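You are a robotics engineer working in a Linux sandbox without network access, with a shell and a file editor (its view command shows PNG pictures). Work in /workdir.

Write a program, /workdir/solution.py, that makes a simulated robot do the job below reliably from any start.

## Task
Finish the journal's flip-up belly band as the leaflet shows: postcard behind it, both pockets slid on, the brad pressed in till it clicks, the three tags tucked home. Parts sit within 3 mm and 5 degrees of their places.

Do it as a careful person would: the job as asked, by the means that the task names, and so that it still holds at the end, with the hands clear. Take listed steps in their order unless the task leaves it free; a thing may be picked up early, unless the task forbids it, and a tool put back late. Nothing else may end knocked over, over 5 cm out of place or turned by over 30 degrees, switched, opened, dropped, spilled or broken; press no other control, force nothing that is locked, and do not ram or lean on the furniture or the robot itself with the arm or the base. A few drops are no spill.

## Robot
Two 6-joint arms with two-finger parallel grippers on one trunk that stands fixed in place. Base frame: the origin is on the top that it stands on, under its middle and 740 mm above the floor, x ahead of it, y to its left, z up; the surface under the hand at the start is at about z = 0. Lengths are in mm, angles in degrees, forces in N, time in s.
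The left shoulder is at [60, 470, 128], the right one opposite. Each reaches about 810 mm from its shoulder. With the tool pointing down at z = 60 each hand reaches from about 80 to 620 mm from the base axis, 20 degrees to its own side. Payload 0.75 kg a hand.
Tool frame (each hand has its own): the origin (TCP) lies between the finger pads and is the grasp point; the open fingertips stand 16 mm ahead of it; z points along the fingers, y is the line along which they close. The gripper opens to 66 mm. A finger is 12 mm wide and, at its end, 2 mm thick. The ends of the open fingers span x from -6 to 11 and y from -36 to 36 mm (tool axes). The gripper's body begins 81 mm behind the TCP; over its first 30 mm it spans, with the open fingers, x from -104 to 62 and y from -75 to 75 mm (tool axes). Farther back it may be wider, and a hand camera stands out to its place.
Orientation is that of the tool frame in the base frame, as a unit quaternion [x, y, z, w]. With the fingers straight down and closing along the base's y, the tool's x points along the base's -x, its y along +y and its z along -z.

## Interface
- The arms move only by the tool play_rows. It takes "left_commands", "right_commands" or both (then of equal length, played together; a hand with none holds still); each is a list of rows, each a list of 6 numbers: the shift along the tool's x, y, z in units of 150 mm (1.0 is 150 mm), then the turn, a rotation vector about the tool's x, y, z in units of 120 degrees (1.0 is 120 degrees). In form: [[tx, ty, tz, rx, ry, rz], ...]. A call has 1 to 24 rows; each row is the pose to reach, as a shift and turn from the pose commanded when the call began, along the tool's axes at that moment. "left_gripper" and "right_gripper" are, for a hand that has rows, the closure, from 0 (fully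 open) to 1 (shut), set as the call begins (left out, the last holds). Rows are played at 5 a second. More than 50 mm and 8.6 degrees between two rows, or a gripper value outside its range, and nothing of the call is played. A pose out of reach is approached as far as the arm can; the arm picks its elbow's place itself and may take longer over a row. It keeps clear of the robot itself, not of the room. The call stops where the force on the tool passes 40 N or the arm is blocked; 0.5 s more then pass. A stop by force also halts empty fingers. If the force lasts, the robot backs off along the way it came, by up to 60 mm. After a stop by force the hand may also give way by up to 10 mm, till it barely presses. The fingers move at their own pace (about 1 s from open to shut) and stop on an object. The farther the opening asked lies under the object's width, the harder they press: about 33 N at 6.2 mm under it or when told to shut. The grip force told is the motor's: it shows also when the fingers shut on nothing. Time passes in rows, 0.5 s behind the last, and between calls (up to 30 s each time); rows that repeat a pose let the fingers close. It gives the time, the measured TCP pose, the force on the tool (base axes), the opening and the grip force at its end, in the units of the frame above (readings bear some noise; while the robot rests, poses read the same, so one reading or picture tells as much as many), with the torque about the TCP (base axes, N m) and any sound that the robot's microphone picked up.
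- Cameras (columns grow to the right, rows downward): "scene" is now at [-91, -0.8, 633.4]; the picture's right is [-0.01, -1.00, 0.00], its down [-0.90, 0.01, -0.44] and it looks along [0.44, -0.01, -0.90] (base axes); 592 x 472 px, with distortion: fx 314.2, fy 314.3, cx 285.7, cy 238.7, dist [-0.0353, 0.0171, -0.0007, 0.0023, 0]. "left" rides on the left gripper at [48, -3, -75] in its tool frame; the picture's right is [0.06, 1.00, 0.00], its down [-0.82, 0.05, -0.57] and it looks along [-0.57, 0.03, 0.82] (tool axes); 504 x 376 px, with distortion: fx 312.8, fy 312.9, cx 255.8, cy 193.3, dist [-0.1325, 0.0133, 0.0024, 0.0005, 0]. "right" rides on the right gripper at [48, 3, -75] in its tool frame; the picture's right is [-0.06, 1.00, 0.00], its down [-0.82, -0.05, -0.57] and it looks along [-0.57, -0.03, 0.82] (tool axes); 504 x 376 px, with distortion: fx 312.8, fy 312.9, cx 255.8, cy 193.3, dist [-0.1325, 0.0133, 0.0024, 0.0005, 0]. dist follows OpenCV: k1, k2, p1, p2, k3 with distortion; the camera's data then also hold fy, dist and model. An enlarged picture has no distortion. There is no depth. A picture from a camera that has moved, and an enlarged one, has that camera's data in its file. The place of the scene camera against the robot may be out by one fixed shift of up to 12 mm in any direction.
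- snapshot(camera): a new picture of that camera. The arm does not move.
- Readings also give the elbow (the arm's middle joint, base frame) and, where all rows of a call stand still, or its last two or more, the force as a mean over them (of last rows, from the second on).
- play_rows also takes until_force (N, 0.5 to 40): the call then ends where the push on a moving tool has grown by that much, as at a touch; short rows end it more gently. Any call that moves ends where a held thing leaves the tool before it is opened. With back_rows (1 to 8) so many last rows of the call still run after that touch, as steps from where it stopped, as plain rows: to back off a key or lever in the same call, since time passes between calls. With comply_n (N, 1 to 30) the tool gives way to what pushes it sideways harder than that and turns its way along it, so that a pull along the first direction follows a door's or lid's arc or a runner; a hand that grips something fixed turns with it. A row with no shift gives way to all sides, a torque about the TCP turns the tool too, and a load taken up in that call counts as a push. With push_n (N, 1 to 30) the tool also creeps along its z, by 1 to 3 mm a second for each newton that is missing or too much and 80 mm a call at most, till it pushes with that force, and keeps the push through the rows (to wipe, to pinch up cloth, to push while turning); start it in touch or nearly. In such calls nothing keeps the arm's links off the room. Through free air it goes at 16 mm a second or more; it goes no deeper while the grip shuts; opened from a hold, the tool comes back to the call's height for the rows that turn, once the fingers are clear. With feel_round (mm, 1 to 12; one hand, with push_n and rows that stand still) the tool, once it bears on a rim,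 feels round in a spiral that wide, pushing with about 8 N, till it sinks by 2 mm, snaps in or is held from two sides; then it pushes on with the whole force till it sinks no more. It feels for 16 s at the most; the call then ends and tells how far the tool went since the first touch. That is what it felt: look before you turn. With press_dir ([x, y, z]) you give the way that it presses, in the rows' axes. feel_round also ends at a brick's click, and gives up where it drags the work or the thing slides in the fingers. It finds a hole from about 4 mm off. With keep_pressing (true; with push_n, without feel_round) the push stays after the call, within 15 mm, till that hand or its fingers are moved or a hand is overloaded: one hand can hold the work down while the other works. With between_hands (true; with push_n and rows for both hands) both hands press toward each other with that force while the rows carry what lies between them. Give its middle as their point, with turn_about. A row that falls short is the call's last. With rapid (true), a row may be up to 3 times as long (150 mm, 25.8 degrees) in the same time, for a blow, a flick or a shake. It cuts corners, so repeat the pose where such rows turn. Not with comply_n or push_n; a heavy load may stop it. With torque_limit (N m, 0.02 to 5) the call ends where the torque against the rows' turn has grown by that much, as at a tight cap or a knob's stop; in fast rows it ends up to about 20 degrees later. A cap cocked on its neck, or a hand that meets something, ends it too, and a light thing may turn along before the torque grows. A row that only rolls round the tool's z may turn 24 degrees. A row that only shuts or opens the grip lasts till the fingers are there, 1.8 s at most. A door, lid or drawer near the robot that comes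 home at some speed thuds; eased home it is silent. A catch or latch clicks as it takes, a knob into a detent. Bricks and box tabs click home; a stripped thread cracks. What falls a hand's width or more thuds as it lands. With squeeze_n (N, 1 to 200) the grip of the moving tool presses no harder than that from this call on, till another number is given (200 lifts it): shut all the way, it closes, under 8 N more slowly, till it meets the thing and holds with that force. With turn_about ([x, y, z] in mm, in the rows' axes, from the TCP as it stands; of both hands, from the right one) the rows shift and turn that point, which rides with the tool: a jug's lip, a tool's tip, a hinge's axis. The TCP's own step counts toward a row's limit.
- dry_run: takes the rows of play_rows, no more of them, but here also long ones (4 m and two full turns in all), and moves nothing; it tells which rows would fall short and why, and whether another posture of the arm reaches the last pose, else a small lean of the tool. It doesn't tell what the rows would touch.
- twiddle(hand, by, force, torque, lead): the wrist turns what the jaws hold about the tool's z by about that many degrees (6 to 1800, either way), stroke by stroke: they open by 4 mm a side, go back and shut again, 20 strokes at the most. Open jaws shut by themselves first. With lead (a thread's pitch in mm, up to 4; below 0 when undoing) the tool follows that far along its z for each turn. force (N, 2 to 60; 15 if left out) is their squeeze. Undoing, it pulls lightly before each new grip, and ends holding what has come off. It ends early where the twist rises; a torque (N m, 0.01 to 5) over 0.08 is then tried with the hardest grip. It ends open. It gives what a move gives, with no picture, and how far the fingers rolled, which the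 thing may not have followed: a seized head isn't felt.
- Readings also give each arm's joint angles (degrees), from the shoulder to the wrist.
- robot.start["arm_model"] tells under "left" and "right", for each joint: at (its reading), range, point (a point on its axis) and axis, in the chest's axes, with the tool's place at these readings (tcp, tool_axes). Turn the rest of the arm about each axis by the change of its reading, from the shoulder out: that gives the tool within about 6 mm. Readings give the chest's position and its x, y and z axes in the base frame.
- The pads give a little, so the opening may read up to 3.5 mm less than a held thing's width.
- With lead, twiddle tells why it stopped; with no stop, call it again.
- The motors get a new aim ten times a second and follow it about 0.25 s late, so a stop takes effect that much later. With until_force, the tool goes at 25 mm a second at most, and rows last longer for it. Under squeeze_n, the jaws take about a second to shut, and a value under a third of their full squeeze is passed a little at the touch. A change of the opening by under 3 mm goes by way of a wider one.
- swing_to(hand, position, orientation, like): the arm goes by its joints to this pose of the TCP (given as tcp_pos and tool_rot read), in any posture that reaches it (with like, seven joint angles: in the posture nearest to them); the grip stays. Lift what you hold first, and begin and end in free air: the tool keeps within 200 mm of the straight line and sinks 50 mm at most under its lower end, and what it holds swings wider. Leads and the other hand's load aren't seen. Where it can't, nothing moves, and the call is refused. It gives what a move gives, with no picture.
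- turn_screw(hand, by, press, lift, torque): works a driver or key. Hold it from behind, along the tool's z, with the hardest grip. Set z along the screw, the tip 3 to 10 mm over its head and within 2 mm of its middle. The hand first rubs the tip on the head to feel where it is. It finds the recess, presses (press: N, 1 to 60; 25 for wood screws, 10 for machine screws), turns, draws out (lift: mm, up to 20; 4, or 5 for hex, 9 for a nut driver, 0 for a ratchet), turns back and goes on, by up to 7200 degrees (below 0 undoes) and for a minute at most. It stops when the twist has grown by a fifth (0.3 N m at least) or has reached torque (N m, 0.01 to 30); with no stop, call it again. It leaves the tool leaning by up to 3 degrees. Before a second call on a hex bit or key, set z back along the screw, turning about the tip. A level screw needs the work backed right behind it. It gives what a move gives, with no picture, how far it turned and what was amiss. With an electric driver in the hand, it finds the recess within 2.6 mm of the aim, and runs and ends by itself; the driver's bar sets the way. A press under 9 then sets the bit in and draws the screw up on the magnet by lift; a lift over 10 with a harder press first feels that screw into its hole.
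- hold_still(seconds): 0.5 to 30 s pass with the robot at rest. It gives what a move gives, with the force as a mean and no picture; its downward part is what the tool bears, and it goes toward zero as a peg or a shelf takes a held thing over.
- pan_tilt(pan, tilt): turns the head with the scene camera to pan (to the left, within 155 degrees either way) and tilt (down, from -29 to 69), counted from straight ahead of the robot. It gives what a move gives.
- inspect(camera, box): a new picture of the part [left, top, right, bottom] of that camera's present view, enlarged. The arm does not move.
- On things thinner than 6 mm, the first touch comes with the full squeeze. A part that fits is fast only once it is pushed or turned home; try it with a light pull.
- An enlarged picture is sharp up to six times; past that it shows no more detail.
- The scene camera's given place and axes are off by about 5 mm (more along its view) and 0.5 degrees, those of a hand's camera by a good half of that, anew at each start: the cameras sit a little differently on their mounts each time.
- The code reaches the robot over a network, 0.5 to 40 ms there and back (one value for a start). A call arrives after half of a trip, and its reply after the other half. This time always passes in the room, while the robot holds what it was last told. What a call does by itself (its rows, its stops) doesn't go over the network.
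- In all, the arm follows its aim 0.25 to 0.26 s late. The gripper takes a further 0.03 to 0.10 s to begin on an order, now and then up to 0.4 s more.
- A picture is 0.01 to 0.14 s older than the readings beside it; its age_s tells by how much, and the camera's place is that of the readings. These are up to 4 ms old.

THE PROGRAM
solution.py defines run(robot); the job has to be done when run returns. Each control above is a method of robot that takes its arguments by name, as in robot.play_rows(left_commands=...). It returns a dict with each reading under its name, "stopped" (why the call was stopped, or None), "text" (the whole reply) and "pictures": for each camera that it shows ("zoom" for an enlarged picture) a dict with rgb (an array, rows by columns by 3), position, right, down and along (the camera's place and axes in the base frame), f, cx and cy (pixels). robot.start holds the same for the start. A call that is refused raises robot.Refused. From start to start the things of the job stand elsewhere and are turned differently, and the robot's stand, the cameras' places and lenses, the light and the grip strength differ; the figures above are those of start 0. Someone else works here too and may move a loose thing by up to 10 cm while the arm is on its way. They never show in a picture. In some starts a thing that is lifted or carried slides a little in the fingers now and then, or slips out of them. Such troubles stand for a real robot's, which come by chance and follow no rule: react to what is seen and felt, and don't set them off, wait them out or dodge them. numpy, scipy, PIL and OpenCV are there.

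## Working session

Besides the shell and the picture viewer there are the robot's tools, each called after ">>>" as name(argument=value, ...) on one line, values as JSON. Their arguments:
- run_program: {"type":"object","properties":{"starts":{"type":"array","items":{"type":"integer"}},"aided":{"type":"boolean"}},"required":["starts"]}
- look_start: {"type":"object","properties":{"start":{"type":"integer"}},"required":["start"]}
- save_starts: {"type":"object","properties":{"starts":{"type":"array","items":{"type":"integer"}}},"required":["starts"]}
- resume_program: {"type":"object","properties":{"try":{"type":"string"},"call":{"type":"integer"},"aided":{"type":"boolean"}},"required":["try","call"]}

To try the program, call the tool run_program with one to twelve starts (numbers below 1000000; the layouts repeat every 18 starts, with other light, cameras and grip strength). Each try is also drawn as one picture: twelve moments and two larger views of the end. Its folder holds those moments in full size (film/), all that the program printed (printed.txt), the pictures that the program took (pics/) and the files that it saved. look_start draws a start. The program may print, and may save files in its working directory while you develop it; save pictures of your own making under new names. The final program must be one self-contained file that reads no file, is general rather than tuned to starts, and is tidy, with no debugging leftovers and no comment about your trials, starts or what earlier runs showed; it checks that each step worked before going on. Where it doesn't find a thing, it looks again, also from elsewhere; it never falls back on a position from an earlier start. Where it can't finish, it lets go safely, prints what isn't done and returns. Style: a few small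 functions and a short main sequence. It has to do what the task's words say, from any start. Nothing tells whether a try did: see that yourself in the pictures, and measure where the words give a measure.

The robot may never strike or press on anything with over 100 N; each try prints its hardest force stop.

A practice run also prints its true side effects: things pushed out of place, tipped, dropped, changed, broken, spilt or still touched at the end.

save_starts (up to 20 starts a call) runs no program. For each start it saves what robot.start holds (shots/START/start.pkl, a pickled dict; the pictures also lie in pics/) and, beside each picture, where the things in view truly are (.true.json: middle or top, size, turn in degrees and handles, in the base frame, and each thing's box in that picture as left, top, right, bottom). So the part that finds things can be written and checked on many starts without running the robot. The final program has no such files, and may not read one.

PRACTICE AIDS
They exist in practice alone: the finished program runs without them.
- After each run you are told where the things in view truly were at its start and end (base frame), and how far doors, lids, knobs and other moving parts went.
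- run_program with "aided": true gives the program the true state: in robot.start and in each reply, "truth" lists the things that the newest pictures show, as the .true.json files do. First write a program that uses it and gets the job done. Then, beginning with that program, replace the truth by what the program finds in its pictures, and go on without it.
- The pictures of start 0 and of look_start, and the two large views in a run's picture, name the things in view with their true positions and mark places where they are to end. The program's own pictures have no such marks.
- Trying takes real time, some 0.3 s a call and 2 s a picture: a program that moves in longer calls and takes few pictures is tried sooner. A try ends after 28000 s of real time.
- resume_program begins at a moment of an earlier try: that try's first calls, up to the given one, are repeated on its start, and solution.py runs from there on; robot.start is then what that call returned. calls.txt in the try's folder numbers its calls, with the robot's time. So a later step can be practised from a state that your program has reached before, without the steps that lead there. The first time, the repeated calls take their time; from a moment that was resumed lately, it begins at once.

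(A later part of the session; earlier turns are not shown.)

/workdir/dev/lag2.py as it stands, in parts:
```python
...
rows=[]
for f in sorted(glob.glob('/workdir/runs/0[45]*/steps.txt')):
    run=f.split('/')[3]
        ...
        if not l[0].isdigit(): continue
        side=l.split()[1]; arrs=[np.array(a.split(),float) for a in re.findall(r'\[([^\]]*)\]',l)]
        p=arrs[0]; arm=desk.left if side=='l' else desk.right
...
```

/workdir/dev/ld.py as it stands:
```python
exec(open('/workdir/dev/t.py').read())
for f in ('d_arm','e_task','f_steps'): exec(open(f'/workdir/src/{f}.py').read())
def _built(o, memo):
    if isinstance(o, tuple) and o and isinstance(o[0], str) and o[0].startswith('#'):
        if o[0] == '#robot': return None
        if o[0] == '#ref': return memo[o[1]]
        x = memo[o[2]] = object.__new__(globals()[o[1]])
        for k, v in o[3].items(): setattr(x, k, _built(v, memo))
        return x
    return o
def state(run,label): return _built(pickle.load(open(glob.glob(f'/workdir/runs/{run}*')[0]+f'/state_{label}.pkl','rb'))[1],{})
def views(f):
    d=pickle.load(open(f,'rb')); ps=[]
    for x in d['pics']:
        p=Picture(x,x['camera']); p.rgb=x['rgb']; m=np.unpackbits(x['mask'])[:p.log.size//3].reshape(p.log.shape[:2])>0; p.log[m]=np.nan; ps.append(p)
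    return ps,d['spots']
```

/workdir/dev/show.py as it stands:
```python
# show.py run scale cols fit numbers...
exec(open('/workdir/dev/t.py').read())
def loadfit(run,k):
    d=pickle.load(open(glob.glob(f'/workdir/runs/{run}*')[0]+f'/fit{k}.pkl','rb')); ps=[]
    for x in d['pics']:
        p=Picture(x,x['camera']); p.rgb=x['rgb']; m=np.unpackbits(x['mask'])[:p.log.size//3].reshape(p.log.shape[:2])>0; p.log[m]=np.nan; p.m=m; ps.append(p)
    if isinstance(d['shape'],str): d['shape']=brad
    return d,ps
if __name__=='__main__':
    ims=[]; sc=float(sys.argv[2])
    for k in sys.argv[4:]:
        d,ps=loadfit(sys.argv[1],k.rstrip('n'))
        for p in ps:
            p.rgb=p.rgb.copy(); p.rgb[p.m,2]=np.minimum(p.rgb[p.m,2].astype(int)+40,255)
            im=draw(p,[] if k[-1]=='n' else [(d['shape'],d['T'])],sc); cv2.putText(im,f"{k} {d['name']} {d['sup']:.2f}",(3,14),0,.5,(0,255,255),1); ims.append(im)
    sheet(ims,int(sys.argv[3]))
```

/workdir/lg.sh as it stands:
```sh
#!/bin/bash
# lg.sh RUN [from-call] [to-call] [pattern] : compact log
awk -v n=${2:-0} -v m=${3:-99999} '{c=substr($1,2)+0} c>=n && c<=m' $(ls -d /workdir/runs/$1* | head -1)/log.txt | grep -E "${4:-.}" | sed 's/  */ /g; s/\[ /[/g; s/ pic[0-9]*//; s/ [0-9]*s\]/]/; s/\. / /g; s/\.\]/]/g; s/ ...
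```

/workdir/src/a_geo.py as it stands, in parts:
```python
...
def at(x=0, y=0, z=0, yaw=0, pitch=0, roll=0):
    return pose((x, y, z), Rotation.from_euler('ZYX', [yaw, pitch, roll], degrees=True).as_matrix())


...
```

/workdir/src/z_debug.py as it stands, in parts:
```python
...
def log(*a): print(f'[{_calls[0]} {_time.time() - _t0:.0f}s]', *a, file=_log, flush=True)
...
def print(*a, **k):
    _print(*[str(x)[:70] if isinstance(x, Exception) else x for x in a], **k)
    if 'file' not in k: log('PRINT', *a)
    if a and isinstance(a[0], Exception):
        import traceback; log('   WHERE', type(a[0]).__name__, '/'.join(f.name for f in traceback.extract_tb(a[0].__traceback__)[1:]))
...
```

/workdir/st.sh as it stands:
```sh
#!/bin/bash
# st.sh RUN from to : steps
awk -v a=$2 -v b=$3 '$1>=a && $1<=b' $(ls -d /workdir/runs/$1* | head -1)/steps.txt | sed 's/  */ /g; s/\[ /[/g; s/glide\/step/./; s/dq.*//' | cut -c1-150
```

```bash
cd /workdir; ./lg.sh 050_start121 0 9999 'PRINT|CHECK|NOTE|WHERE|look_for journal|true open' | cut -c1-200 | head -40
```

```text
[8] fit0 look_for journal sup 0.91 at [220.9 93.7 2.3 -82.1 -0.8 -0 ] d [-0.2 -0.7 2.3 -0.8 -0.1 -2.1]
[22] CHECKPOINT get_ready
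[39] fit16 look_for journal sup 0.90 at [220.9 93.7 -0.1 -82.1 0 0 ] d [0 0 -0.1 0 -0 0 ]
[39] CHECKPOINT left
[53] fit25 look_for journal sup 0.91 at [220.9 93.7 -0.1 -82.1 -0 0 ] d [-0 0 -0.1 -0 -0 0 ]
[53] CHECKPOINT right
[55] fit26 look_for journal sup 0.90 at [220.9 93.7 -0.1 -82.1 0 0 ] d [0 0 -0.1 0 -0 -0 ]
[62] true open journal [230.0, 95.0, 14.0] -83.0 0 [0.0, 28.0]
[63] fit27 look_for journal sup 0.90 at [229.6 94 -0 -82.4 -0 -0 ] d [0.5 0.2 -0 -0 0 -0.3]
[71] fit28 look_for journal sup 0.90 at [230.2 94 -0 -82.4 -0 0 ] d [0.7 -0 -0 -0 -0 -0 ]
[79] fit29 look_for journal sup 0.90 at [230.2 93.9 0 -82.5 -0 -0 ] d [-0 -0 0 -0 0 -0]
[85] PRINT the journal is out of reach
[85] WHERE Trouble finish/make_room
[87] fit30 look_for journal sup 0.90 at [230.2 93.9 -0 -82.5 0 -0 ] d [0 0 -0 0 0 -0]
[95] fit31 look_for journal sup 0.90 at [230.3 93.9 -0 -82.5 -0 -0 ] d [0 -0 -0 -0 0 0]
[102] true open journal [231.0, 95.0, 14.0] -83.0 0 [0.0, 28.0]
[103] fit32 look_for journal sup 0.91 at [230.9 93.9 -0 -82.5 0 -0 ] d [0.6 -0.1 -0 0 0 -0 ]
[146] CHECKPOINT postcard
[148] fit44 look_for journal sup 0.90 at [230.9 93.9 -0 -82.5 0 -0 ] d [-1 -0.9 -0 0 0 0.1]
[150] fit45 look_for journal sup 0.90 at [230.9 93.9 -0.1 -82.5 0 0 ] d [0 -0 -0.1 0 -0 -0 ]
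[166] fit47 look_for journal sup 0.90 at [230.9 93.9 -0.1 -82.5 0 0 ] d [-0 -0 -0.1 0 -0 -0 ]
[167] CHECKPOINT band
[169] fit49 look_for journal sup 0.90 at [230.9 93.9 -0.1 -82.5 0 0 ] d [-0 -0 -0.1 0 -0 -0 ]
[220] true open journal [232.0, 97.0, 14.0] -83.0 0 [0.0, 28.0]
[226] true open journal [232.0, 99.0, 14.0] -83.0 0 [0.0, 28.0]
[235] true open journal [234.0, 101.0, 14.0] -82.0 0 [0.0, 28.0]
[249] CHECKPOINT rose
[251] fit80 look_for journal sup 0.90 at [233.7 100.4 -0.1 -81.6 -0 0 ] d [-0 -0.4 -0.1 -0 -0 0 ]
[312] true open journal [234.0, 102.0, 14.0] -82.0 0 [0.0, 28.0]
[329] CHECKPOINT blue
[331] fit101 look_for journal sup 0.90 at [234.1 101.5 0 -81.7 -0 0 ] d [0.8 0 0 -0 -0 0 ]
[337] CHECKPOINT postcard2
[339] fit104 look_for journal sup 0.90 at [234 101.5 -0 -81.7 -0 0 ] d [-1.2 -0.9 -0 -0 -0 0.1]
[346] CHECKPOINT rose2
[348] fit110 look_for journal sup 0.91 at [234 101.5 -0 -81.7 -0 0 ] d [-0 0 -0 -0 -0 0]
[423] NOTE {'heard': 'snap'}
[428] CHECKPOINT brad
[430] fit125 look_for journal sup 0.90 at [234 101.5 0 -81.7 0 0 ] d [-1.3 0.4 0 0 -0 0.3]
[506] CHECKPOINT kraft
[508] fit147 look_for journal sup 0.90 at [234 101.5 0 -81.7 -0 0 ] d [0.3 -0.1 0 -0 -0 -0 ]
```

```bash
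cd /workdir; ./lg.sh 050_start118 150 266 'rel |PRINT|true (rose|fern)|LOOK|STARTED' ; ./st.sh 050_start118 172 182;  ./st.sh 050_start118 228 266
```

```text
[174] true rose pocket [329.0, -147.0, 40.0] -90.0 0 [35.0, 45.0]
[177] true rose pocket [86.0, 31.0, 38.0] -98.0 1 [33.0, 44.0]
[178] rel rose pocket [5.6 -201.5 8.7 0.3 2.3 -0.3] thread_pocket
[179] PRINT the right hand has met something
[180] true rose pocket [88.0, 30.0, 28.0] -98.0 3 [22.0, 35.0]
[185] true rose pocket [331.0, -147.0, 28.0] -89.0 2 [22.0, 34.0]
[197] true rose pocket [330.0, -146.0, 20.0] -90.0 0 [15.0, 25.0]
[222] true rose pocket [329.0, -147.0, 44.0] -90.0 1 [39.0, 49.0]
[225] true rose pocket [87.0, 32.0, 42.0] -98.0 0 [36.0, 47.0]
[226] true rose pocket [87.0, 33.0, 42.0] -98.0 0 [36.0, 47.0]
[226] rel rose pocket [3.5 -201.2 12.3 0 2.9 -0.4] thread_pocket
[236] true rose pocket [90.0, 34.0, 29.0] -98.0 3 [22.0, 36.0]
[237] rel rose pocket [-0.6 -200.6 -0.1 -0 -2.7 0.1] thread_pocket
[244] true rose pocket [105.0, 32.0, 30.0] -98.0 0 [25.0, 35.0]
[245] rel rose pocket [0.9 -184.7 1.1 0.2 1.9 0.2] thread_pocket
[249] true rose pocket [119.0, 30.0, 30.0] -98.0 1 [25.0, 36.0]
[250] rel rose pocket [1 -172.5 1.3 -0.2 2.6 -0.6] slide_home
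[252] true rose pocket [155.0, 26.0, 33.0] -98.0 3 [26.0, 39.0]
[253] rel rose pocket [1.2 -134.5 3.6 0.3 1.8 -0.7] slide_home
[255] true fern postcard [274.0, 13.0, 27.0] -96.0 0 [22.0, 33.0]
[255] true rose pocket [186.0, 25.0, 33.0] -97.0 3 [26.0, 40.0]
[256] rel rose pocket [1.4 -104.9 4.1 -0.5 1.6 -0.9] slide_home
[258] true fern postcard [301.0, 17.0, 27.0] -93.0 0 [22.0, 33.0]
[258] true rose pocket [218.0, 23.0, 31.0] -95.0 3 [24.0, 37.0]
[259] rel rose pocket [1.2 -70.3 2.4 -1.9 1.6 -0.4] slide_home
[261] true fern postcard [317.0, 24.0, 27.0] -90.0 0 [22.0, 33.0]
[261] true rose pocket [252.0, 25.0, 32.0] -92.0 3 [25.0, 39.0]
[263] rel rose pocket [1.8 -81.8 3.7 -1.3 0.7 -0.6] slide_home
[265] true fern postcard [335.0, 32.0, 27.0] -87.0 0 [22.0, 33.0]
[265] true rose pocket [282.0, 31.0, 33.0] -88.0 3 [26.0, 39.0]
[266] rel rose pocket [0.5 -41.5 4.1 -0.8 -0.6 -0.6] slide_home
[266] PRINT the right hand cannot reach [326 32 27]
172 r . at [330.6 -147.6 29.2 -0.1 0. 1. ] w 57.5 g 10 F [-0.3 -0.9 -2.2] err [0. -0.7 -1.1] 
173 r lift/move at [329.2 -148.8 38.5 -0.1 0. 1. ] w 57.5 g 9 F [-0.3 -1.1 -2.6]
175 r hop/move at [90.1 33.3 36.8 -7.5 0. 0.1] w 57.5 g 10 F [0.2 -5.1 -0.8]
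176 r hop/move at [90. 31.4 34.3 -7.4 0.1 -0.1] w 57.5 g 10 F [1. 5.5 -0.6]
179 r . at [92.2 30.1 24.3 -7.3 -0.5 -1.9] w 57.5 g 10 F [-0.1 -5.1 -0.2] err [0.4 -3.6 -6.2] 
181 r clear_hands/move at [95.3 26.9 31. -7.2 -1.5 -2.7] w 57.5 g 9 F [-0.3 -0.7 -2.9]
182 r hop/move at [98. 25. 35.5 -7.2 -2.3 -3.2] w 57.5 g 10 F [0.6 -1.1 -2.4]
228 r . at [91.9 32.8 26.4 -8.2 -0.1 -3.6] w 57.6 g 10 F [0. -5.4 -0.1] err [0.5 -2.5 -3.8] 
229 r . at [92.4 35.2 24.7 -8.2 0.2 -4.5] w 57.6 g 10 F [-1. -6.1 0. ] err [-0.1 -0.9 -1.9] 
230 r . at [92.4 35.4 24.8 -8.4 -0. -4.5] w 57.6 g 10 F [0.7 4.5 -1. ] err [-0.1 -0.8 -1.8] 
231 r . at [92.4 35.4 25. -8.3 -0.1 -4.5] w 57.6 g 10 F [0.9 1.9 -1.9] err [-0. -0.8 -1.6] 
232 r . at [91.8 34.7 23.8 -8.3 0.1 -4.2] w 57.6 g 10 F [0.5 7.2 -1.5] err [-0.6 -1.5 -2.7] 
233 r . at [93. 34.8 24. -8.2 -0.2 -4.2] w 57.6 g 10 F [0.4 0.7 -0.7] err [0.6 -1.4 -2.6] 
234 r . at [93.1 36.6 27.8 -8.3 -0.1 -4. ] w 57.6 g 10 F [-1.6 -2.7 -1.2] err [0.6 0.4 1.2] 
235 r . at [92.8 35.4 24.5 -8.2 -0.1 -4.1] w 57.6 g 10 F [0.9 4.6 -0.1] err [0.3 -0.8 -2. ] 
238 r . at [95.4 33.2 24.1 -8.1 -0.1 -2.8] w 57.6 g 10 F [0.1 7. -0.3] err [-1.3 -1.2 -1. ] 
239 r . at [99.2 33.3 25.2 -8.4 -0. -1.7] w 57.6 g 10 F [0.3 6.3 -0.6] err [-1.5 -0.3 -0.6] 
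240 r . at [99.4 33.2 25.4 -8.5 0. -1.6] w 57.6 g 10 F [0.7 7. -0.6] err [-1.3 -0.4 -0.5] 
241 r . at [100.4 32.4 25.4 -8.6 0. -1.7] w 57.6 g 10 F [0.4 6.4 -0.9] err [-0.4 -1.1 -0.4] 
242 r . at [100.9 33.2 25.5 -8.2 -0.1 -1.4] w 57.6 g 10 F [0.1 3.6 -0.6] err [0.1 -0.3 -0.3] 
243 r . at [107.9 32.9 26.2 -8. 0.2 -1.2] w 57.6 g 10 F [1.5 5.8 -0.4] err [0.3 0.3 0.4] 
246 r . at [112.3 31.9 26.3 -7.9 0.5 -1.1] w 57.6 g 10 F [0. 6.3 -0.5] err [-0.4 -0.2 0.1] 
247 r . at [118.1 31.2 26.6 -8. 0.6 -1.1] w 57.6 g 10 F [0.5 4.3 -0.9] err [0.6 -0.1 0.5] 
248 r . at [121.6 31. 26.6 -8.5 1. -0.9] w 57.6 g 9 F [0.3 4.9 -0.6] err [-0.6 0.5 0.6] 
251 r slide_home/move at [157.1 26.3 29.4 -8.3 2.5 -3.4] w 57.6 g 10 F [-3.8 -7.2 -0.9]
254 r slide_home/move at [188.7 24.4 29.4 -7.7 4.2 -5. ] w 57.5 g 10 F [-5.5 -6.3 -0.5]
257 r slide_home/move at [221. 21.8 27.7 -6.2 5.8 -6.1] w 57.5 g 10 F [-5. -5.9 1. ]
260 r slide_home/move at [254.7 24.1 28.8 -3.6 7.9 -7.3] w 57.6 g 10 F [-5.8 -8.2 1.1]
264 r slide_home/move at [285.7 29.6 29.5 -0.6 10.1 -7.5] w 57.6 g 10 F [-9.1 -9.6 0.4]
```

```bash
cd /workdir; ./st.sh 050_start121 55 80; ./lg.sh 050_start121 185 250 'rel |PRINT|true (rose|fern|open)|LOOK|STARTED' ; ./st.sh 050_start121 205 240
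```

```text
56 l hop/move at [81.5 77.6 101. 7.4 -0.2 0. ] w 66.0 g 0 F [-0.1 3.6 -0.3]
57 l hop/move at [85.5 75.7 15.1 7.7 -0.2 -0.1] w 66.0 g 0 F [-0.8 -0.4 1.3]
58 l make_room/move at [109.3 78.5 15.6 7.7 0.3 -0.2] w 66.0 g 0 F [-5.5 -1.2 5.3]
59 l make_room/move at [99.4 78. 14.8 7.8 -0. -0.1] w 66.0 g 0 F [1. -3.5 -0.6]
60 l park/move at [97.5 80.5 74.7 7.4 -0.1 0. ] w 66.0 g 0 F [-0.2 0.5 -1.8]
61 l park/move at [187.7 398.6 247.3 -30.3 -0.2 -1. ] w 66.0 g 0 F [-0.1 -0.7 -2.6]
64 l hop/move at [92. 79.9 100. 7.1 -0.1 0. ] w 66.0 g 0 F [-0.4 4.6 0.2]
65 l hop/move at [92.8 77.5 16.1 7.5 -0.4 -0.2] w 66.0 g 0 F [0.7 -1.4 1.9]
66 l make_room/move at [110.2 79.1 16.2 7.7 0.2 -0.2] w 66.0 g 0 F [-5.8 2.8 9.6]
67 l make_room/move at [100.3 77.9 16.2 7.8 -0.1 -0.2] w 66.0 g 0 F [-0.2 0.5 -1. ]
68 l park/move at [99.1 80.6 75.6 7.4 -0.3 -0.2] w 66.0 g 0 F [-1.1 0.7 -3.4]
69 l park/move at [186.7 400.9 248.5 -30.6 0. -1.1] w 66.0 g 0 F [0.4 -2. -2.3]
72 l hop/move at [92.1 77.7 101.9 7. -0.1 -0. ] w 66.0 g 0 F [0.5 4.3 -0.4]
73 l hop/move at [94.2 75.6 19.5 7.4 -0.2 -0.3] w 66.0 g 0 F [0.3 -1.4 2.2]
74 l make_room/move at [111.9 77.7 19.3 7.8 -0. -0.4] w 65.9 g 0 F [-3.8 -1.7 8.2]
75 l make_room/move at [101.8 77. 19. 7.8 -0.3 -0.2] w 66.0 g 0 F [0.4 -0.7 -1.2]
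76 l park/move at [99.6 79.1 76.7 7.6 -0.4 -0.3] w 66.0 g 0 F [-0.5 -0.3 -2.5]
77 l park/move at [187.9 400.6 247.2 -30.7 -0.2 -1.2] w 66.0 g 0 F [0. -0.3 -3.2]
80 l hop/move at [91.1 77.2 100.6 7.2 -0.3 0.1] w 66.0 g 0 F [0.2 5.1 -1. ]
[191] true rose pocket [334.0, -139.0, 41.0] -94.0 0 [35.0, 46.0]
[194] true rose pocket [91.0, 16.0, 42.0] -83.0 1 [37.0, 47.0]
[195] rel rose pocket [1.4 -198.2 12.8 0.1 1 0.5] thread_pocket
[199] true rose pocket [91.0, 17.0, 31.0] -83.0 1 [25.0, 36.0]
[200] rel rose pocket [-0 -199.2 1.9 0.1 -1 0.1] thread_pocket
[208] true rose pocket [105.0, 19.0, 31.0] -83.0 1 [25.0, 36.0]
[209] rel rose pocket [0.3 -185.5 1.8 0 0.9 0.5] thread_pocket
[214] true rose pocket [119.0, 20.0, 30.0] -83.0 1 [25.0, 36.0]
[215] rel rose pocket [0.8 -171.1 1.1 0.1 1.6 -0.2] slide_home
[217] true rose pocket [158.0, 26.0, 36.0] -83.0 2 [30.0, 42.0]
[218] rel rose pocket [-0.5 -130.8 6.7 0.2 0.2 -2 ] slide_home
[220] true open journal [232.0, 97.0, 14.0] -83.0 0 [0.0, 28.0]
[220] true fern postcard [244.0, 37.0, 27.0] -83.0 0 [22.0, 33.0]
[220] true rose pocket [198.0, 32.0, 35.0] -83.0 2 [29.0, 41.0]
[221] true rose pocket [199.0, 32.0, 35.0] -83.0 2 [29.0, 41.0]
[221] rel rose pocket [-0.3 -91.1 6.2 0.4 0.9 -1.5] slide_home
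[223] true fern postcard [244.0, 38.0, 27.0] -83.0 0 [22.0, 33.0]
[223] true rose pocket [238.0, 38.0, 34.0] -83.0 2 [27.0, 40.0]
[224] rel rose pocket [-0.8 -51.1 4.7 0.1 0.2 -2.1] slide_home
[226] true open journal [232.0, 99.0, 14.0] -83.0 0 [0.0, 28.0]
[226] true fern postcard [245.0, 40.0, 27.0] -83.0 0 [22.0, 33.0]
[226] true rose pocket [278.0, 44.0, 33.0] -83.0 2 [26.0, 39.0]
[227] rel rose pocket [-0.3 -11.5 3.8 -0.3 0.2 -2.1] slide_home
[235] true open journal [234.0, 101.0, 14.0] -82.0 0 [0.0, 28.0]
[235] true fern postcard [246.0, 42.0, 27.0] -82.0 0 [22.0, 33.0]
[235] true rose pocket [290.0, 47.0, 29.0] -82.0 1 [24.0, 35.0]
[236] rel rose pocket [0.7 -1.6 0.3 -0.3 0.7 -0.3] slide_home
[245] true fern postcard [247.0, 43.0, 27.0] -82.0 0 [22.0, 33.0]
[245] true rose pocket [291.0, 48.0, 29.0] -82.0 0 [24.0, 34.0]
[247] LOOK rose pocket [0.4 -0.4 0.3 0.1 0.2 -0.1]
205 r . at [98.8 15.2 26.1 7.6 0.2 -0.3] w 57.9 g 10 F [0.4 4.3 -1.1] err [0.3 -0.9 -0.4] 
206 r . at [98.4 16.1 26.4 7.5 0.3 -0. ] w 57.9 g 10 F [1.5 3.4 -0.4] err [-0.1 -0. -0.1] 
207 r . at [105.2 17.3 27.5 7.7 0.2 0.4] w 57.9 g 10 F [-1. -4.4 1.1] err [-0.2 0.3 1. ] 
210 r . at [109.5 18.5 28.3 7.6 0.1 0.6] w 57.9 g 10 F [-0.4 -5.2 -0.2] err [0.6 0.8 1.1] 
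211 r . at [113.1 18.5 28.3 7.6 0.7 0.8] w 57.9 g 10 F [-0.6 -5.2 0. ] err [0.4 0.3 1.3] 
212 r . at [116.9 18. 27.4 7.7 0.7 0.7] w 57.9 g 10 F [-0.2 -5. 0.4] err [0.6 -0.6 0.7] 
213 r . at [119.5 18.8 26.9 7.7 0.7 0.7] w 57.9 g 11 F [-0.2 -5.1 -0.6] err [-0.5 -0.2 0.4] 
216 r slide_home/move at [158. 25.7 32.9 7.6 2.5 -0.1] w 57.9 g 11 F [-2. -5.9 -0.7]
219 r slide_home/move at [198.6 32. 32.4 7.6 2.3 0.5] w 57.9 g 11 F [-1.5 -6.6 0. ]
222 r slide_home/move at [238.2 38. 30.8 7.6 2.7 0.2] w 57.9 g 10 F [-3.6 -7.6 -0.9]
225 r slide_home/move at [278.7 44.8 30.1 7.6 2.4 0.9] w 57.9 g 10 F [-3.4 -7.8 -0.9]
228 r . at [283.7 47.8 29.9 7.8 1.9 1.2] w 57.9 g 10 F [-4.4 -5.6 -0.2] err [1.2 2.6 1. ] 
229 r . at [285.1 48.5 29.4 8. 1.4 1.3] w 57.9 g 10 F [1.7 5. -2. ] err [-1.1 2.9 1.6] 
230 r . at [288.9 47.8 27. 8. 0.8 1. ] w 57.9 g 10 F [-4.5 -8.2 0.9] err [-1.1 1.8 0.4] 
231 r . at [289.3 48. 30. 8. 0.7 1. ] w 57.9 g 10 F [-1.9 -1.9 -2.9] err [-0.8 2. 3.4] 
232 r . at [290.1 48.6 30. 7.7 0.6 1.2] w 57.9 g 10 F [3.6 8.2 -0.9] err [0. 2.6 3.4] 
233 r . at [290.2 48.9 28.3 8.1 0.4 1.4] w 57.9 g 10 F [4.3 8.7 0. ] err [0.2 2.9 1.7] 
234 r . at [290. 47.7 26.7 7.9 0.4 1.2] w 57.9 g 10 F [3.8 10.8 3.4] err [0. 1.7 0.1] 
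237 r . at [293.1 50.2 28.6 8.3 0.3 0.6] w 57.9 g 10 F [-5.2 -10.6 -0.9] err [1.5 1.6 1.9] 
238 r . at [292.2 50.1 26.3 8.3 0.3 0.8] w 57.8 g 14 F [3.4 8.3 -0.7] err [0.7 1.4 -0.4] 
239 r . at [291.6 48.6 26.3 8.3 0.4 0.7] w 57.8 g 13 F [4.6 8.8 0.5] err [0.1 -0. -0.4] 
240 r release/grip at [291.5 48.4 25.2 8.3 0.3 0.8] w 66.0 g 0 F [4.3 9. -0.3]
```

```bash
cd /workdir; ./lg.sh 050_start118 222 266 'fit' ; cat > dev/inh.py <<'E'
from ld import *
import re,collections
R=collections.defaultdict(list)
for f in sorted(glob.glob('/workdir/runs/050*/log.txt')):
    run=f.split('/')[3]; steps={}
    for l in open(f.replace('log.txt','steps.txt')):
        if l[0].isdigit(): steps[int(l.split()[0])]=np.array(re.findall(r'\[([^\]]*)\]',l)[0].split(),float)
    seq=collections.defaultdict(list)
    for l in open(f):
        m=re.match(r'\[(\d+) \d+s\] fit\d+ pic\d+ check (.*) sup (\S+) at \[([^\]]*)\]',l)
        if m:
            c=int(m[1]); k=max(x for x in steps if x<=c); h=at(*steps[k]); T=at(*np.array(m[4].split(),float))
            z=(inv(h)@T)[:3,2]; seq[m[2]].append((np.degrees(np.arcsin(z[1])),np.degrees(np.arctan2(z[0],z[2]))))
    for n,s in seq.items():
        s=np.array(s); R[n].append(s)
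for n,S in R.items():
    print(n)
    for s in S[:7]: print('   roll',s[:11,0].round(1),'pitch',s[:11,1].round(0))
E
cd dev; python inh.py
```

```text
[222] fit57 check rose pocket sup 0.87 at [328.7 -149.1 40.9 -89.9 0.8 0.2] d [0.6 -0.1 -0.1 0.7 -0.7 0.2]
[225] fit58 check rose pocket sup 0.73 at [89.6 33.4 36.6 -98.1 0.3 -0.3] d [-0.2 0.1 0.3 0.8 0.4 0 ]
[226] fit59 observe journal sup 0.98 at [248.1 73.1 -3 -98.2 -2.6 0.1] d [0 0.9 -2.9 -2.6 0.3 -0 ]
[236] fit60 check rose pocket sup 0.76 at [92.9 35.2 23.8 -98.1 -2.8 0.1] d [-0.1 0 0.1 -0.1 0.1 -0.1]
[237] fit61 observe journal sup 0.83 at [250.4 72.7 -0.8 -98.1 -0 0 ] d [2.3 -0.5 2.2 2.5 -0.3 0 ]
[244] fit62 check rose pocket sup 0.78 at [108.3 32.7 25.3 -97.9 -0.5 0.2] d [0.3 -0.1 -0.2 -0.5 -0.3 -0 ]
[245] fit63 observe journal sup 0.96 at [250.1 72.7 -2.8 -98.2 -2.3 0 ] d [-0.3 0.1 -2 -2.3 0.3 -0 ]
[249] fit64 check rose pocket sup 0.79 at [122 30.8 25.6 -98.4 -0.3 -0.6] d [0 -0 -0 -0.1 0 0 ]
[250] fit65 observe journal sup 0.93 at [251.8 72.3 -3.2 -98.2 -2.9 0 ] d [1.7 -0.5 -0.4 -0.5 0.1 -0.1]
[252] fit66 check rose pocket sup 0.75 at [157.5 26.1 28.3 -97.9 -1 -0.7] d [0.1 0.1 -0.1 1.5 -1.7 0.2]
[253] fit67 observe journal sup 0.84 at [249.7 73.2 -2.8 -98.2 -2.8 0 ] d [-2.1 0.9 0.4 0.1 -0 0 ]
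[255] fit68 check rose pocket sup 0.74 at [188.9 24.3 28.8 -96.7 -1.3 -1 ] d [-0.2 0.1 0.5 1.1 -1.6 0.6]
[256] fit69 observe journal sup 0.54 at [249.8 78 -3 -96.1 -2.9 -0 ] d [0.1 4.8 -0.2 -0.1 0.1 2.1]
[256] fit70 observe journal sup 0.36 at [244 78.4 -2.3 -96.3 -2.1 -0.2] d [-5.7 5.2 0.5 0.7 0.2 1.9]
[256] fit71 observe journal sup 0.60 at [243.1 78.7 -3.3 -96.1 -3.2 -0 ] d [-0.9 0.4 -1 -1.1 -0.1 0.1]
[256] fit72 observe journal sup 0.62 at [240.4 79 -3.2 -96.2 -3.1 -0 ] d [-9.4 5.8 -0.4 -0.3 0.1 2.1]
[256] fit73 observe journal sup 0.61 at [240.2 79 -3.3 -96.2 -3.2 -0 ] d [-0.1 0 -0.1 -0.1 -0 0 ]
[258] fit74 check rose pocket sup 0.69 at [221 21.9 27.5 -94.7 -0.3 -0.4] d [-0.3 0.2 0.4 1.9 -2.3 0.4]
[259] fit75 observe journal sup 0.54 at [246.2 80.9 -1.6 -93 -1.7 -0.4] d [-3.6 2.9 1.5 1.2 0.3 3.1]
[259] fit76 observe journal sup 0.66 at [244.4 81.1 -1.3 -92.8 -1.7 -0 ] d [-5.5 3.2 1.7 1.2 -0.1 3.4]
[259] fit77 observe journal sup 0.68 at [244.2 81.1 -1.4 -92.8 -1.8 -0 ] d [-0.2 0 -0.1 -0.1 0 -0 ]
[259] fit78 observe journal sup 0.55 at [247 80.7 -0.6 -93 -0.9 -0.4] d [-2.8 2.8 2.4 2 0.2 3.1]
[259] fit79 observe journal sup 0.66 at [244.3 81.1 -1.4 -92.8 -1.7 -0 ] d [-2.7 0.4 -0.8 -0.9 -0.3 0.2]
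[261] fit80 check rose pocket sup 0.66 at [254.5 24.2 29 -91.6 -1.6 -0.7] d [-0.1 -0 0.4 -0.3 -1.9 0.4]
[262] fit81 observe journal sup 0.25 at [244.8 83 -2.7 -94.6 -2.8 -0.5] d [0.6 1.8 -1.3 -1 0.6 -1.8]
[262] fit82 observe journal sup 0.44 at [253.8 83.4 -3.2 -93.1 -1.7 -4.4] d [9.6 2.2 -1.7 0.3 4.4 -0.5]
[262] fit83 observe journal sup 0.45 at [254.1 83.4 -3.1 -93.2 -1.7 -4.5] d [0.3 0 0 -0 0.1 -0.1]
[262] fit84 observe journal sup 0.44 at [254.1 83.6 -2.9 -93.3 -1.8 -4.7] d [9.9 2.5 -1.4 0.2 4.6 -0.6]
[262] fit85 observe journal sup 0.48 at [254.3 83.7 -2.8 -93.4 -1.9 -4.8] d [0.2 0.1 0.1 -0 0.1 -0.1]
[263] fit86 observe journal sup 0.31 at [284 87 -2.7 -88.1 -1.6 -0.8] d [-1 -2.3 -1.3 0.1 0.8 -3.3]
[263] fit87 observe journal sup 0.69 at [286.7 84.7 -1.8 -90.3 -2.3 -0.1] d [1.8 -4.6 -0.4 -0.5 0.1 -5.5]
[263] fit88 observe journal sup 0.67 at [286.5 84.7 -1.8 -90.3 -2.3 -0.1] d [-0.2 0 0 -0 -0 -0 ]
[263] fit89 observe journal sup 0.47 at [269.9 85.6 -1 -89.1 -2.6 1.8] d [-15.1 -3.7 0.5 -0.6 -1.8 -4.3]
[263] fit90 observe journal sup 0.48 at [269.6 85.6 -0.8 -89.2 -2.5 1.7] d [-0.3 0 0.2 0.1 0 -0 ]
[265] fit91 check rose pocket sup 0.69 at [285.4 29.7 29.8 -88.2 -1.8 -0.8] d [-0.1 0 0.1 -0.1 -2.1 0.4]
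[266] fit92 observe journal sup 0.13 at [287.1 87.2 -1.5 -90.9 -2.2 -0.5] d [0.6 2.5 0.4 0.1 0.4 -0.6]
[266] fit93 observe journal sup 0.59 at [277.2 89.1 1 -87.9 -0.1 -1.1] d [-9.4 4.4 2.9 2.1 1 2.4]
[266] fit94 observe journal sup 0.76 at [274 89.1 -0.2 -87.4 -1.2 -0.3] d [-3.2 0 -1.2 -1 -0.8 0.5]
[266] fit95 observe journal sup 0.40 at [294.7 87.6 4.4 -90.4 4.1 -4.3] d [8.2 2.9 6.2 6.4 4.2 0 ]
[266] fit96 observe journal sup 0.39 at [295 87.7 4.4 -90.4 4.1 -4.4] d [0.3 0.1 0 -0.1 0.1 -0 ]
postcard
   roll [ 0.1 -0.2 -0.3 -0.3] pitch [15. 16. 16. 16.]
   roll [ 0.3 -0.6 -0.7 -0.7] pitch [16. 16. 16. 16.]
   roll [ 0.7 -0.9 -1.3 -0.8] pitch [15. 16. 15. 16.]
   roll [ 0.1 -0.9 -1.1 -1. ] pitch [16. 16. 16. 17.]
   roll [ 0.  -1.8 -1.6 -1.4] pitch [15. 16. 15. 16.]
   roll [-0.4 -1.3 -1.8 -2.3] pitch [16. 16. 16. 17.]
   roll [-0.1 -1.  -1.2 -0.7] pitch [15. 16. 16. 16.]
rose pocket
   roll [ 0.5 -0.4 -0.6 -0.4  0.4  0.1  0.6  0.6  0.1 -0.4 -0.1] pitch [-0.  0. -0. -0.  0.  0.  0.  0. -1. -1. -1.]
   roll [ 0.2  0.1  0.1  0.3  0.4  0.1 -0.3  0.9  1.1  0.7] pitch [-0. -0. -0. -0. -0. -0. -1. -0. -0.  0.]
   roll [ 0.2  0.2 -0.   0.5  0.5 -0.2 -0.3  0.1  0.3  0. ] pitch [-0. -0. -0. -0. -0. -0. -0.  0.  0.  1.]
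   roll [ 0.4 -0.   0.2  0.4  0.5 -0.6 -0.7 -0.4  1.5  1.1  1.2] pitch [-0.  0.  0. -0. -1. -1. -2. -2. -2. -2. -2.]
   roll [ 0.6 -0.1 -0.5  0.3  0.9 -0.4 -0.5 -0.   0.4  0.4  0.6] pitch [-1. -0. -0. -0. -0. -0. -0. -0. -0. -0. -0.]
   roll [ 0.8  0.3  0.1 -0.5 -0.6 -1.4 -1.3 -0.7 -0.6 -2.4 -3.7] pitch [-0.  0.  0. -1. -1. -0. -0. -0. -0. -2. -3.]
   roll [ 0.3  0.1  0.1  0.6  0.7  0.3 -0.3  0.4 -0.7 -1.5  0.5] pitch [-0. -0. -0. -0. -0. -0. -0. -0. -2. -2. -0.]
blue pocket
   roll [-0.   0.   0.2  0.2  0.3 -0.1 -0.4 -0.3] pitch [-0. -0. -0. -0. -0. -1. -1. -1.]
   roll [-0.   0.4  0.6  0.6  0.7  0.2  0.1  0.1] pitch [ 0. -0.  0. -0.  0. -0. -0. -0.]
   roll [-0.2 -0.2 -0.   0.2  0.1 -0.2 -0.5 -0.4] pitch [ 0. -0.  0.  0.  0.  0. -0. -0.]
   roll [-0.1  0.2  0.3  0.4  0.3 -0.4 -0.4 -0.5] pitch [ 0.  0.  1.  0.  0.  0. -1. -1.]
   roll [-0.  -0.  -0.   0.3  0.4 -0.4 -0.2 -0.2] pitch [-0. -0.  0.  0. -1. -1. -1. -1.]
   roll [-0.   0.1  0.5  0.3  0.3 -0.  -0.1 -0.1] pitch [ 0.  0.  0.  0.  0.  0.  0. -0.]
   roll [0.5 0.5 0.6 0.9 1.  0.5 0.3 0.4] pitch [-0. -0. -0. -0. -0. -0. -0. -0.]
brad
   roll [-0.9 -2.3 -2. ] pitch [21. 22. 23.]
   roll [-0.1 -1.  -2.5] pitch [21. 22. 22.]
   roll [ 0.7 -0.6 -2.1] pitch [22. 21. 21.]
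   roll [-0.3 -0.8 -0.8] pitch [23. 23. 22.]
   roll [-1.5 -1.5  0.1 -0.4  1.6  3.6  4.4] pitch [-129. -129.  -47.  -47.  -32.  -31.  -31.]
   roll [0.4 0.8 0.1] pitch [22. 22. 22.]
   roll [ 0.2 -1.9 -5.1 -4.6  0.6] pitch [20. 21. 20. 21. 21.]
kraft tag
   roll [-0.6  0.5 -0.2  0.9  1.3  2.1  2.4  3.5] pitch [ 0. -1. -2. -2. -3. -3. -4. -5.]
   roll [-0.8 -0.6 -0.8 -0.7 -0.4  0.2  1.4] pitch [ 1.  1.  1.  0.  0.  0. -0.]
   roll [-0.9 -0.9 -1.3 -0.3 -0.1  0.3  0.8] pitch [1. 1. 1. 1. 1. 2. 1.]
   roll [-0.9 -1.5 -1.3 -0.   0.4  0.4  0.8] pitch [-0.  0.  0.  0.  0.  0. -0.]
   roll [-1.  -1.1 -1.  -0.1  0.1 -0.1  1.2] pitch [1. 1. 1. 1. 1. 1. 1.]
   roll [-0.6 -1.1 -0.9 -0.8 -0.7 -0.6  0.4] pitch [ 1.  0.  0. -0.  0. -0. -2.]
   roll [-0.9 -1.2 -1.  -0.6 -0.4 -0.4  0.5  1.4] pitch [0. 0. 1. 1. 1. 2. 2. 1.]
striped tag
   roll [-0.7  0.6  1.3  1.8  1.5  1.5 -0.6  0.5  0.9  1.1  1.6] pitch [ 0.  1.  1.  0.  1.  1.  0.  0. -0. -1. -1.]
   roll [-0.5 -0.6 -1.1 -0.1  1.1 -0.5 -0.6] pitch [0. 0. 0. 2. 4. 3. 2.]
   roll [ -0.9  -1.9  -1.4  -1.5  -1.7  -1.5  -1.7 -13.2 -14.5  -2.8  -1.8] pitch [ 0.  0. -0.  3.  2.  2.  3.  6.  6.  6.  2.]
   roll [-0.6 -1.3 -1.2 -1.4 -1.4 -1.3 -2.1 -1.6 -1.3 -2.1 -1.3] pitch [ 0.  1.  1.  0.  1.  0.  1.  0. -0.  1. -0.]
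   roll [-0.7 -0.7 -0.7  0.7  1.3  0.5  1. ] pitch [ 1.  1. -1.  0.  0.  0. -2.]
   roll [-0.2  0.   0.2 -0.   0.2 -0.   0.1  0.8  0.6 -0.8 -1.2] pitch [ 0. -0. -0. -0. -1. -0. -0.  1.  3.  0. -1.]
   roll [-0.6 -0.  -0.6 -0.6 -0.9  0.3  1.1  1.4  2.4] pitch [ 1. -3. -2. -2. -2. -0.  1.  1. -4.]
dotted tag
   roll [1.1 1.3 0.3 0.4 0.4 1.9 2.2 1.9 1.8] pitch [-0. -0. 20. 20. 20. 21. 21. 22. 23.]
   roll [0.6 0.6 0.9 0.6 0.6 0.3 0.6 1.1 0.3 0.1 0.1] pitch [-0. -0. -0. -0. -0. -0. -0. -1. 20. 20. 19.]
   roll [0.8 0.8] pitch [-0. -0.]
   roll [0.5 0.9] pitch [-0.  0.]
   roll [0.5 0.5 0.3 0.1 0.4 0.3] pitch [-0. -0.  0.  0. -0. -0.]
   roll [ 0.7  0.6  0.3  0.1 -0.1  1.5  1.7  1.   1.8  1.5] pitch [-0. -0. 20. 20. 20. 20. 20. 21. 20. 20.]
   roll [ 0.7  0.9  0.3 -0.5  0.2  1.1  0.5  1.3  1.6] pitch [-0. -0. 20. 18. 18. 18. 18. 17. 17.]
```

```bash
cd /workdir; python dev/show.py 050_start118 1.0 2 59 61 63 67; cat > dev/jt.py <<'E'
import glob,re,numpy as np
for f in sorted(glob.glob('/workdir/runs/050*/log.txt')):
    o=[]
    for l in open(f):
        m=re.match(r'\[(\d+) \d+s\] fit\d+ pic\d+ observe journal sup (\S+) at \[([^\]]*)\]',l)
        if m and float(m[2])>0.7:
            v=np.array(m[3].split(),float); o.append(f"{v[4]:.1f}/{v[5]:.1f}")
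    print(f.split('/')[3][4:],' '.join(o[:26]).replace('-0.0','0').replace('0.','.'))
E
python dev/jt.py
```

```text
start110 0/.1 0/.0 -1.0/-.1 .2/-.1 -.9/-.2 -1.2/-.2 .2/0 .1/0 .1/.0 .0/.1 0/.1 .1/.0 -1.1/-.1 .2/0 -.6/-.2 -1.0/-.1 .0/-.1 .1/.0 .2/0 .5/-.1 -.1/.0 .1/-.1 -.1/.0 -.1/.1 .0/-.1 0/0
start111 .1/-.1 .1/-.3 -1.3/.1 .1/.1 -1.0/.1 -1.3/.1 -.1/.1 -.1/.1 -.2/.1 -.2/.1 -.3/.1 -.2/.1 -.7/.1 0/.2 -1.2/.2 -1.4/.1 -.1/.2 -.2/.1 -.1/.1 .4/0 .1/-.2 -.3/.1 0/.2 0/.2 -.3/-.1 -.2/-.1
start112 0/.4 -.1/.3 -1.3/-.3 .3/-.2 -1.1/-.3 -1.4/-.3 -.8/-.3 -.1/-.2 .3/-.2 .1/-.3 .1/-.2 .1/-.3 -1.4/-.3 .3/-.3 -1.0/-.3 -1.4/-.3 -.7/-.3 0/-.2 .0/-.3 .7/-.2 -.1/.2 .2/-.2 0/.2 0/0 -.2/-.2 -.3/-.2
start114 .1/.4 0/.1 -2.0/0 .0/0 -1.8/-.1 -2.4/-.1 -.7/-.1 .0/-.1 .1/0 .0/0 -.1/-.2 -.1/-.3 -.1/-.3 -.1/-.3 -.1/-.3 0/.1 -2.0/0 -.1/0 -1.6/0 -2.2/0 -.5/-.1 -.1/0 .1/0 .5/-.1 0/.0 .1/.0
start115 .1/.2 .1/.1 -2.7/.1 -.4/.1 -2.2/.1 -2.7/.1 -.2/.1 .1/.1 .2/.2 -.1/0 -.1/0 .1/.1 -2.4/.1 -.2/.1 -2.1/.1 -2.8/.1 -3.0/.1 -.2/.1 -.2/.1 .2/.1 .1/.1 .4/.0 .0/.1 .1/.2 1.4/.6 1.2/.6
start118 .1/.0 .1/0 -2.7/.1 -2.6/.1 0/.0 -2.3/.0 -2.9/.0 -2.8/.0 -1.2/-.3
start12 .0/.1 0/.0 -1.7/-.1 -.1/-.1 -1.4/-.1 -1.5/-.2 -.1/.0 -.1/0 -.1/.0 -.3/-.1 -.2/-.2 -.2/.0 -1.7/-.1 .0/.1 -1.4/-.1 -1.6/-.2 .0/.0 0/0 0/0 .4/-.2 0/-.1 -.2/0 -.1/.2 -.3/.3 -.3/.3 -.3/.3
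start121 .3/.4 .3/.2 -1.1/-.2 -.2/-.1 -1.2/-.2 -1.3/-.2 -.2/-.1 -.2/-.1 -.3/-.1 -.2/-.1 -.2/-.1 -.3/0 -1.1/-.2 -.2/-.1 -1.2/-.2 -1.2/-.2 -.2/-.1 -.2/-.2 -.3/-.2 .3/-.2 .3/.2 -.3/-.1 -.3/.3 -.2/.2 -.1/.1 -.1/.2
start122 .1/.2 .1/0 -.1/.1 -2.3/.1 -.2/0 -2.1/.0 -2.5/0 -.2/.1 -.2/.2 -.3/.1 -.2/.1 -.3/.2 -.4/0 -.2/.1 -2.7/0 -.1/.0 -.1/.0 -.1/.0 -.1/.0 -.1/.0 -2.2/-.1 -3.1/.0 -.3/.1 .4/.0 -.2/.0 -.1/.1
start123 -.1/.5 -.2/.2 .0/-.1 .2/-.1 .0/-.1 .0/.0 .0/0 .2/0 .1/-.1 .0/-.1 -.1/.0 .1/.1 -.6/-.1 .1/.0 -.6/-.1 -.8/-.1 .1/.0 .1/.0 .0/.0 .5/-.1 -.1/.2 .0/.1 -.2/.1 -.2/.1 .2/.0 .0/0
start8 .2/.1 .2/-.1 .2/-.1 -.3/.1 -.3/.1 -.3/.1 -.3/.1 -.4/0 -.5/0 -.2/.1 -.2/.1 -.2/.1 -.2/.1 -.5/.1 -.5/.0 -.5/.0 -.5/.0 -.5/.0 -.3/.2 -.2/.0 -.2/.0 -.5/.0 -.5/.0 -.5/.0 -.5/0 -.4/-.2
```

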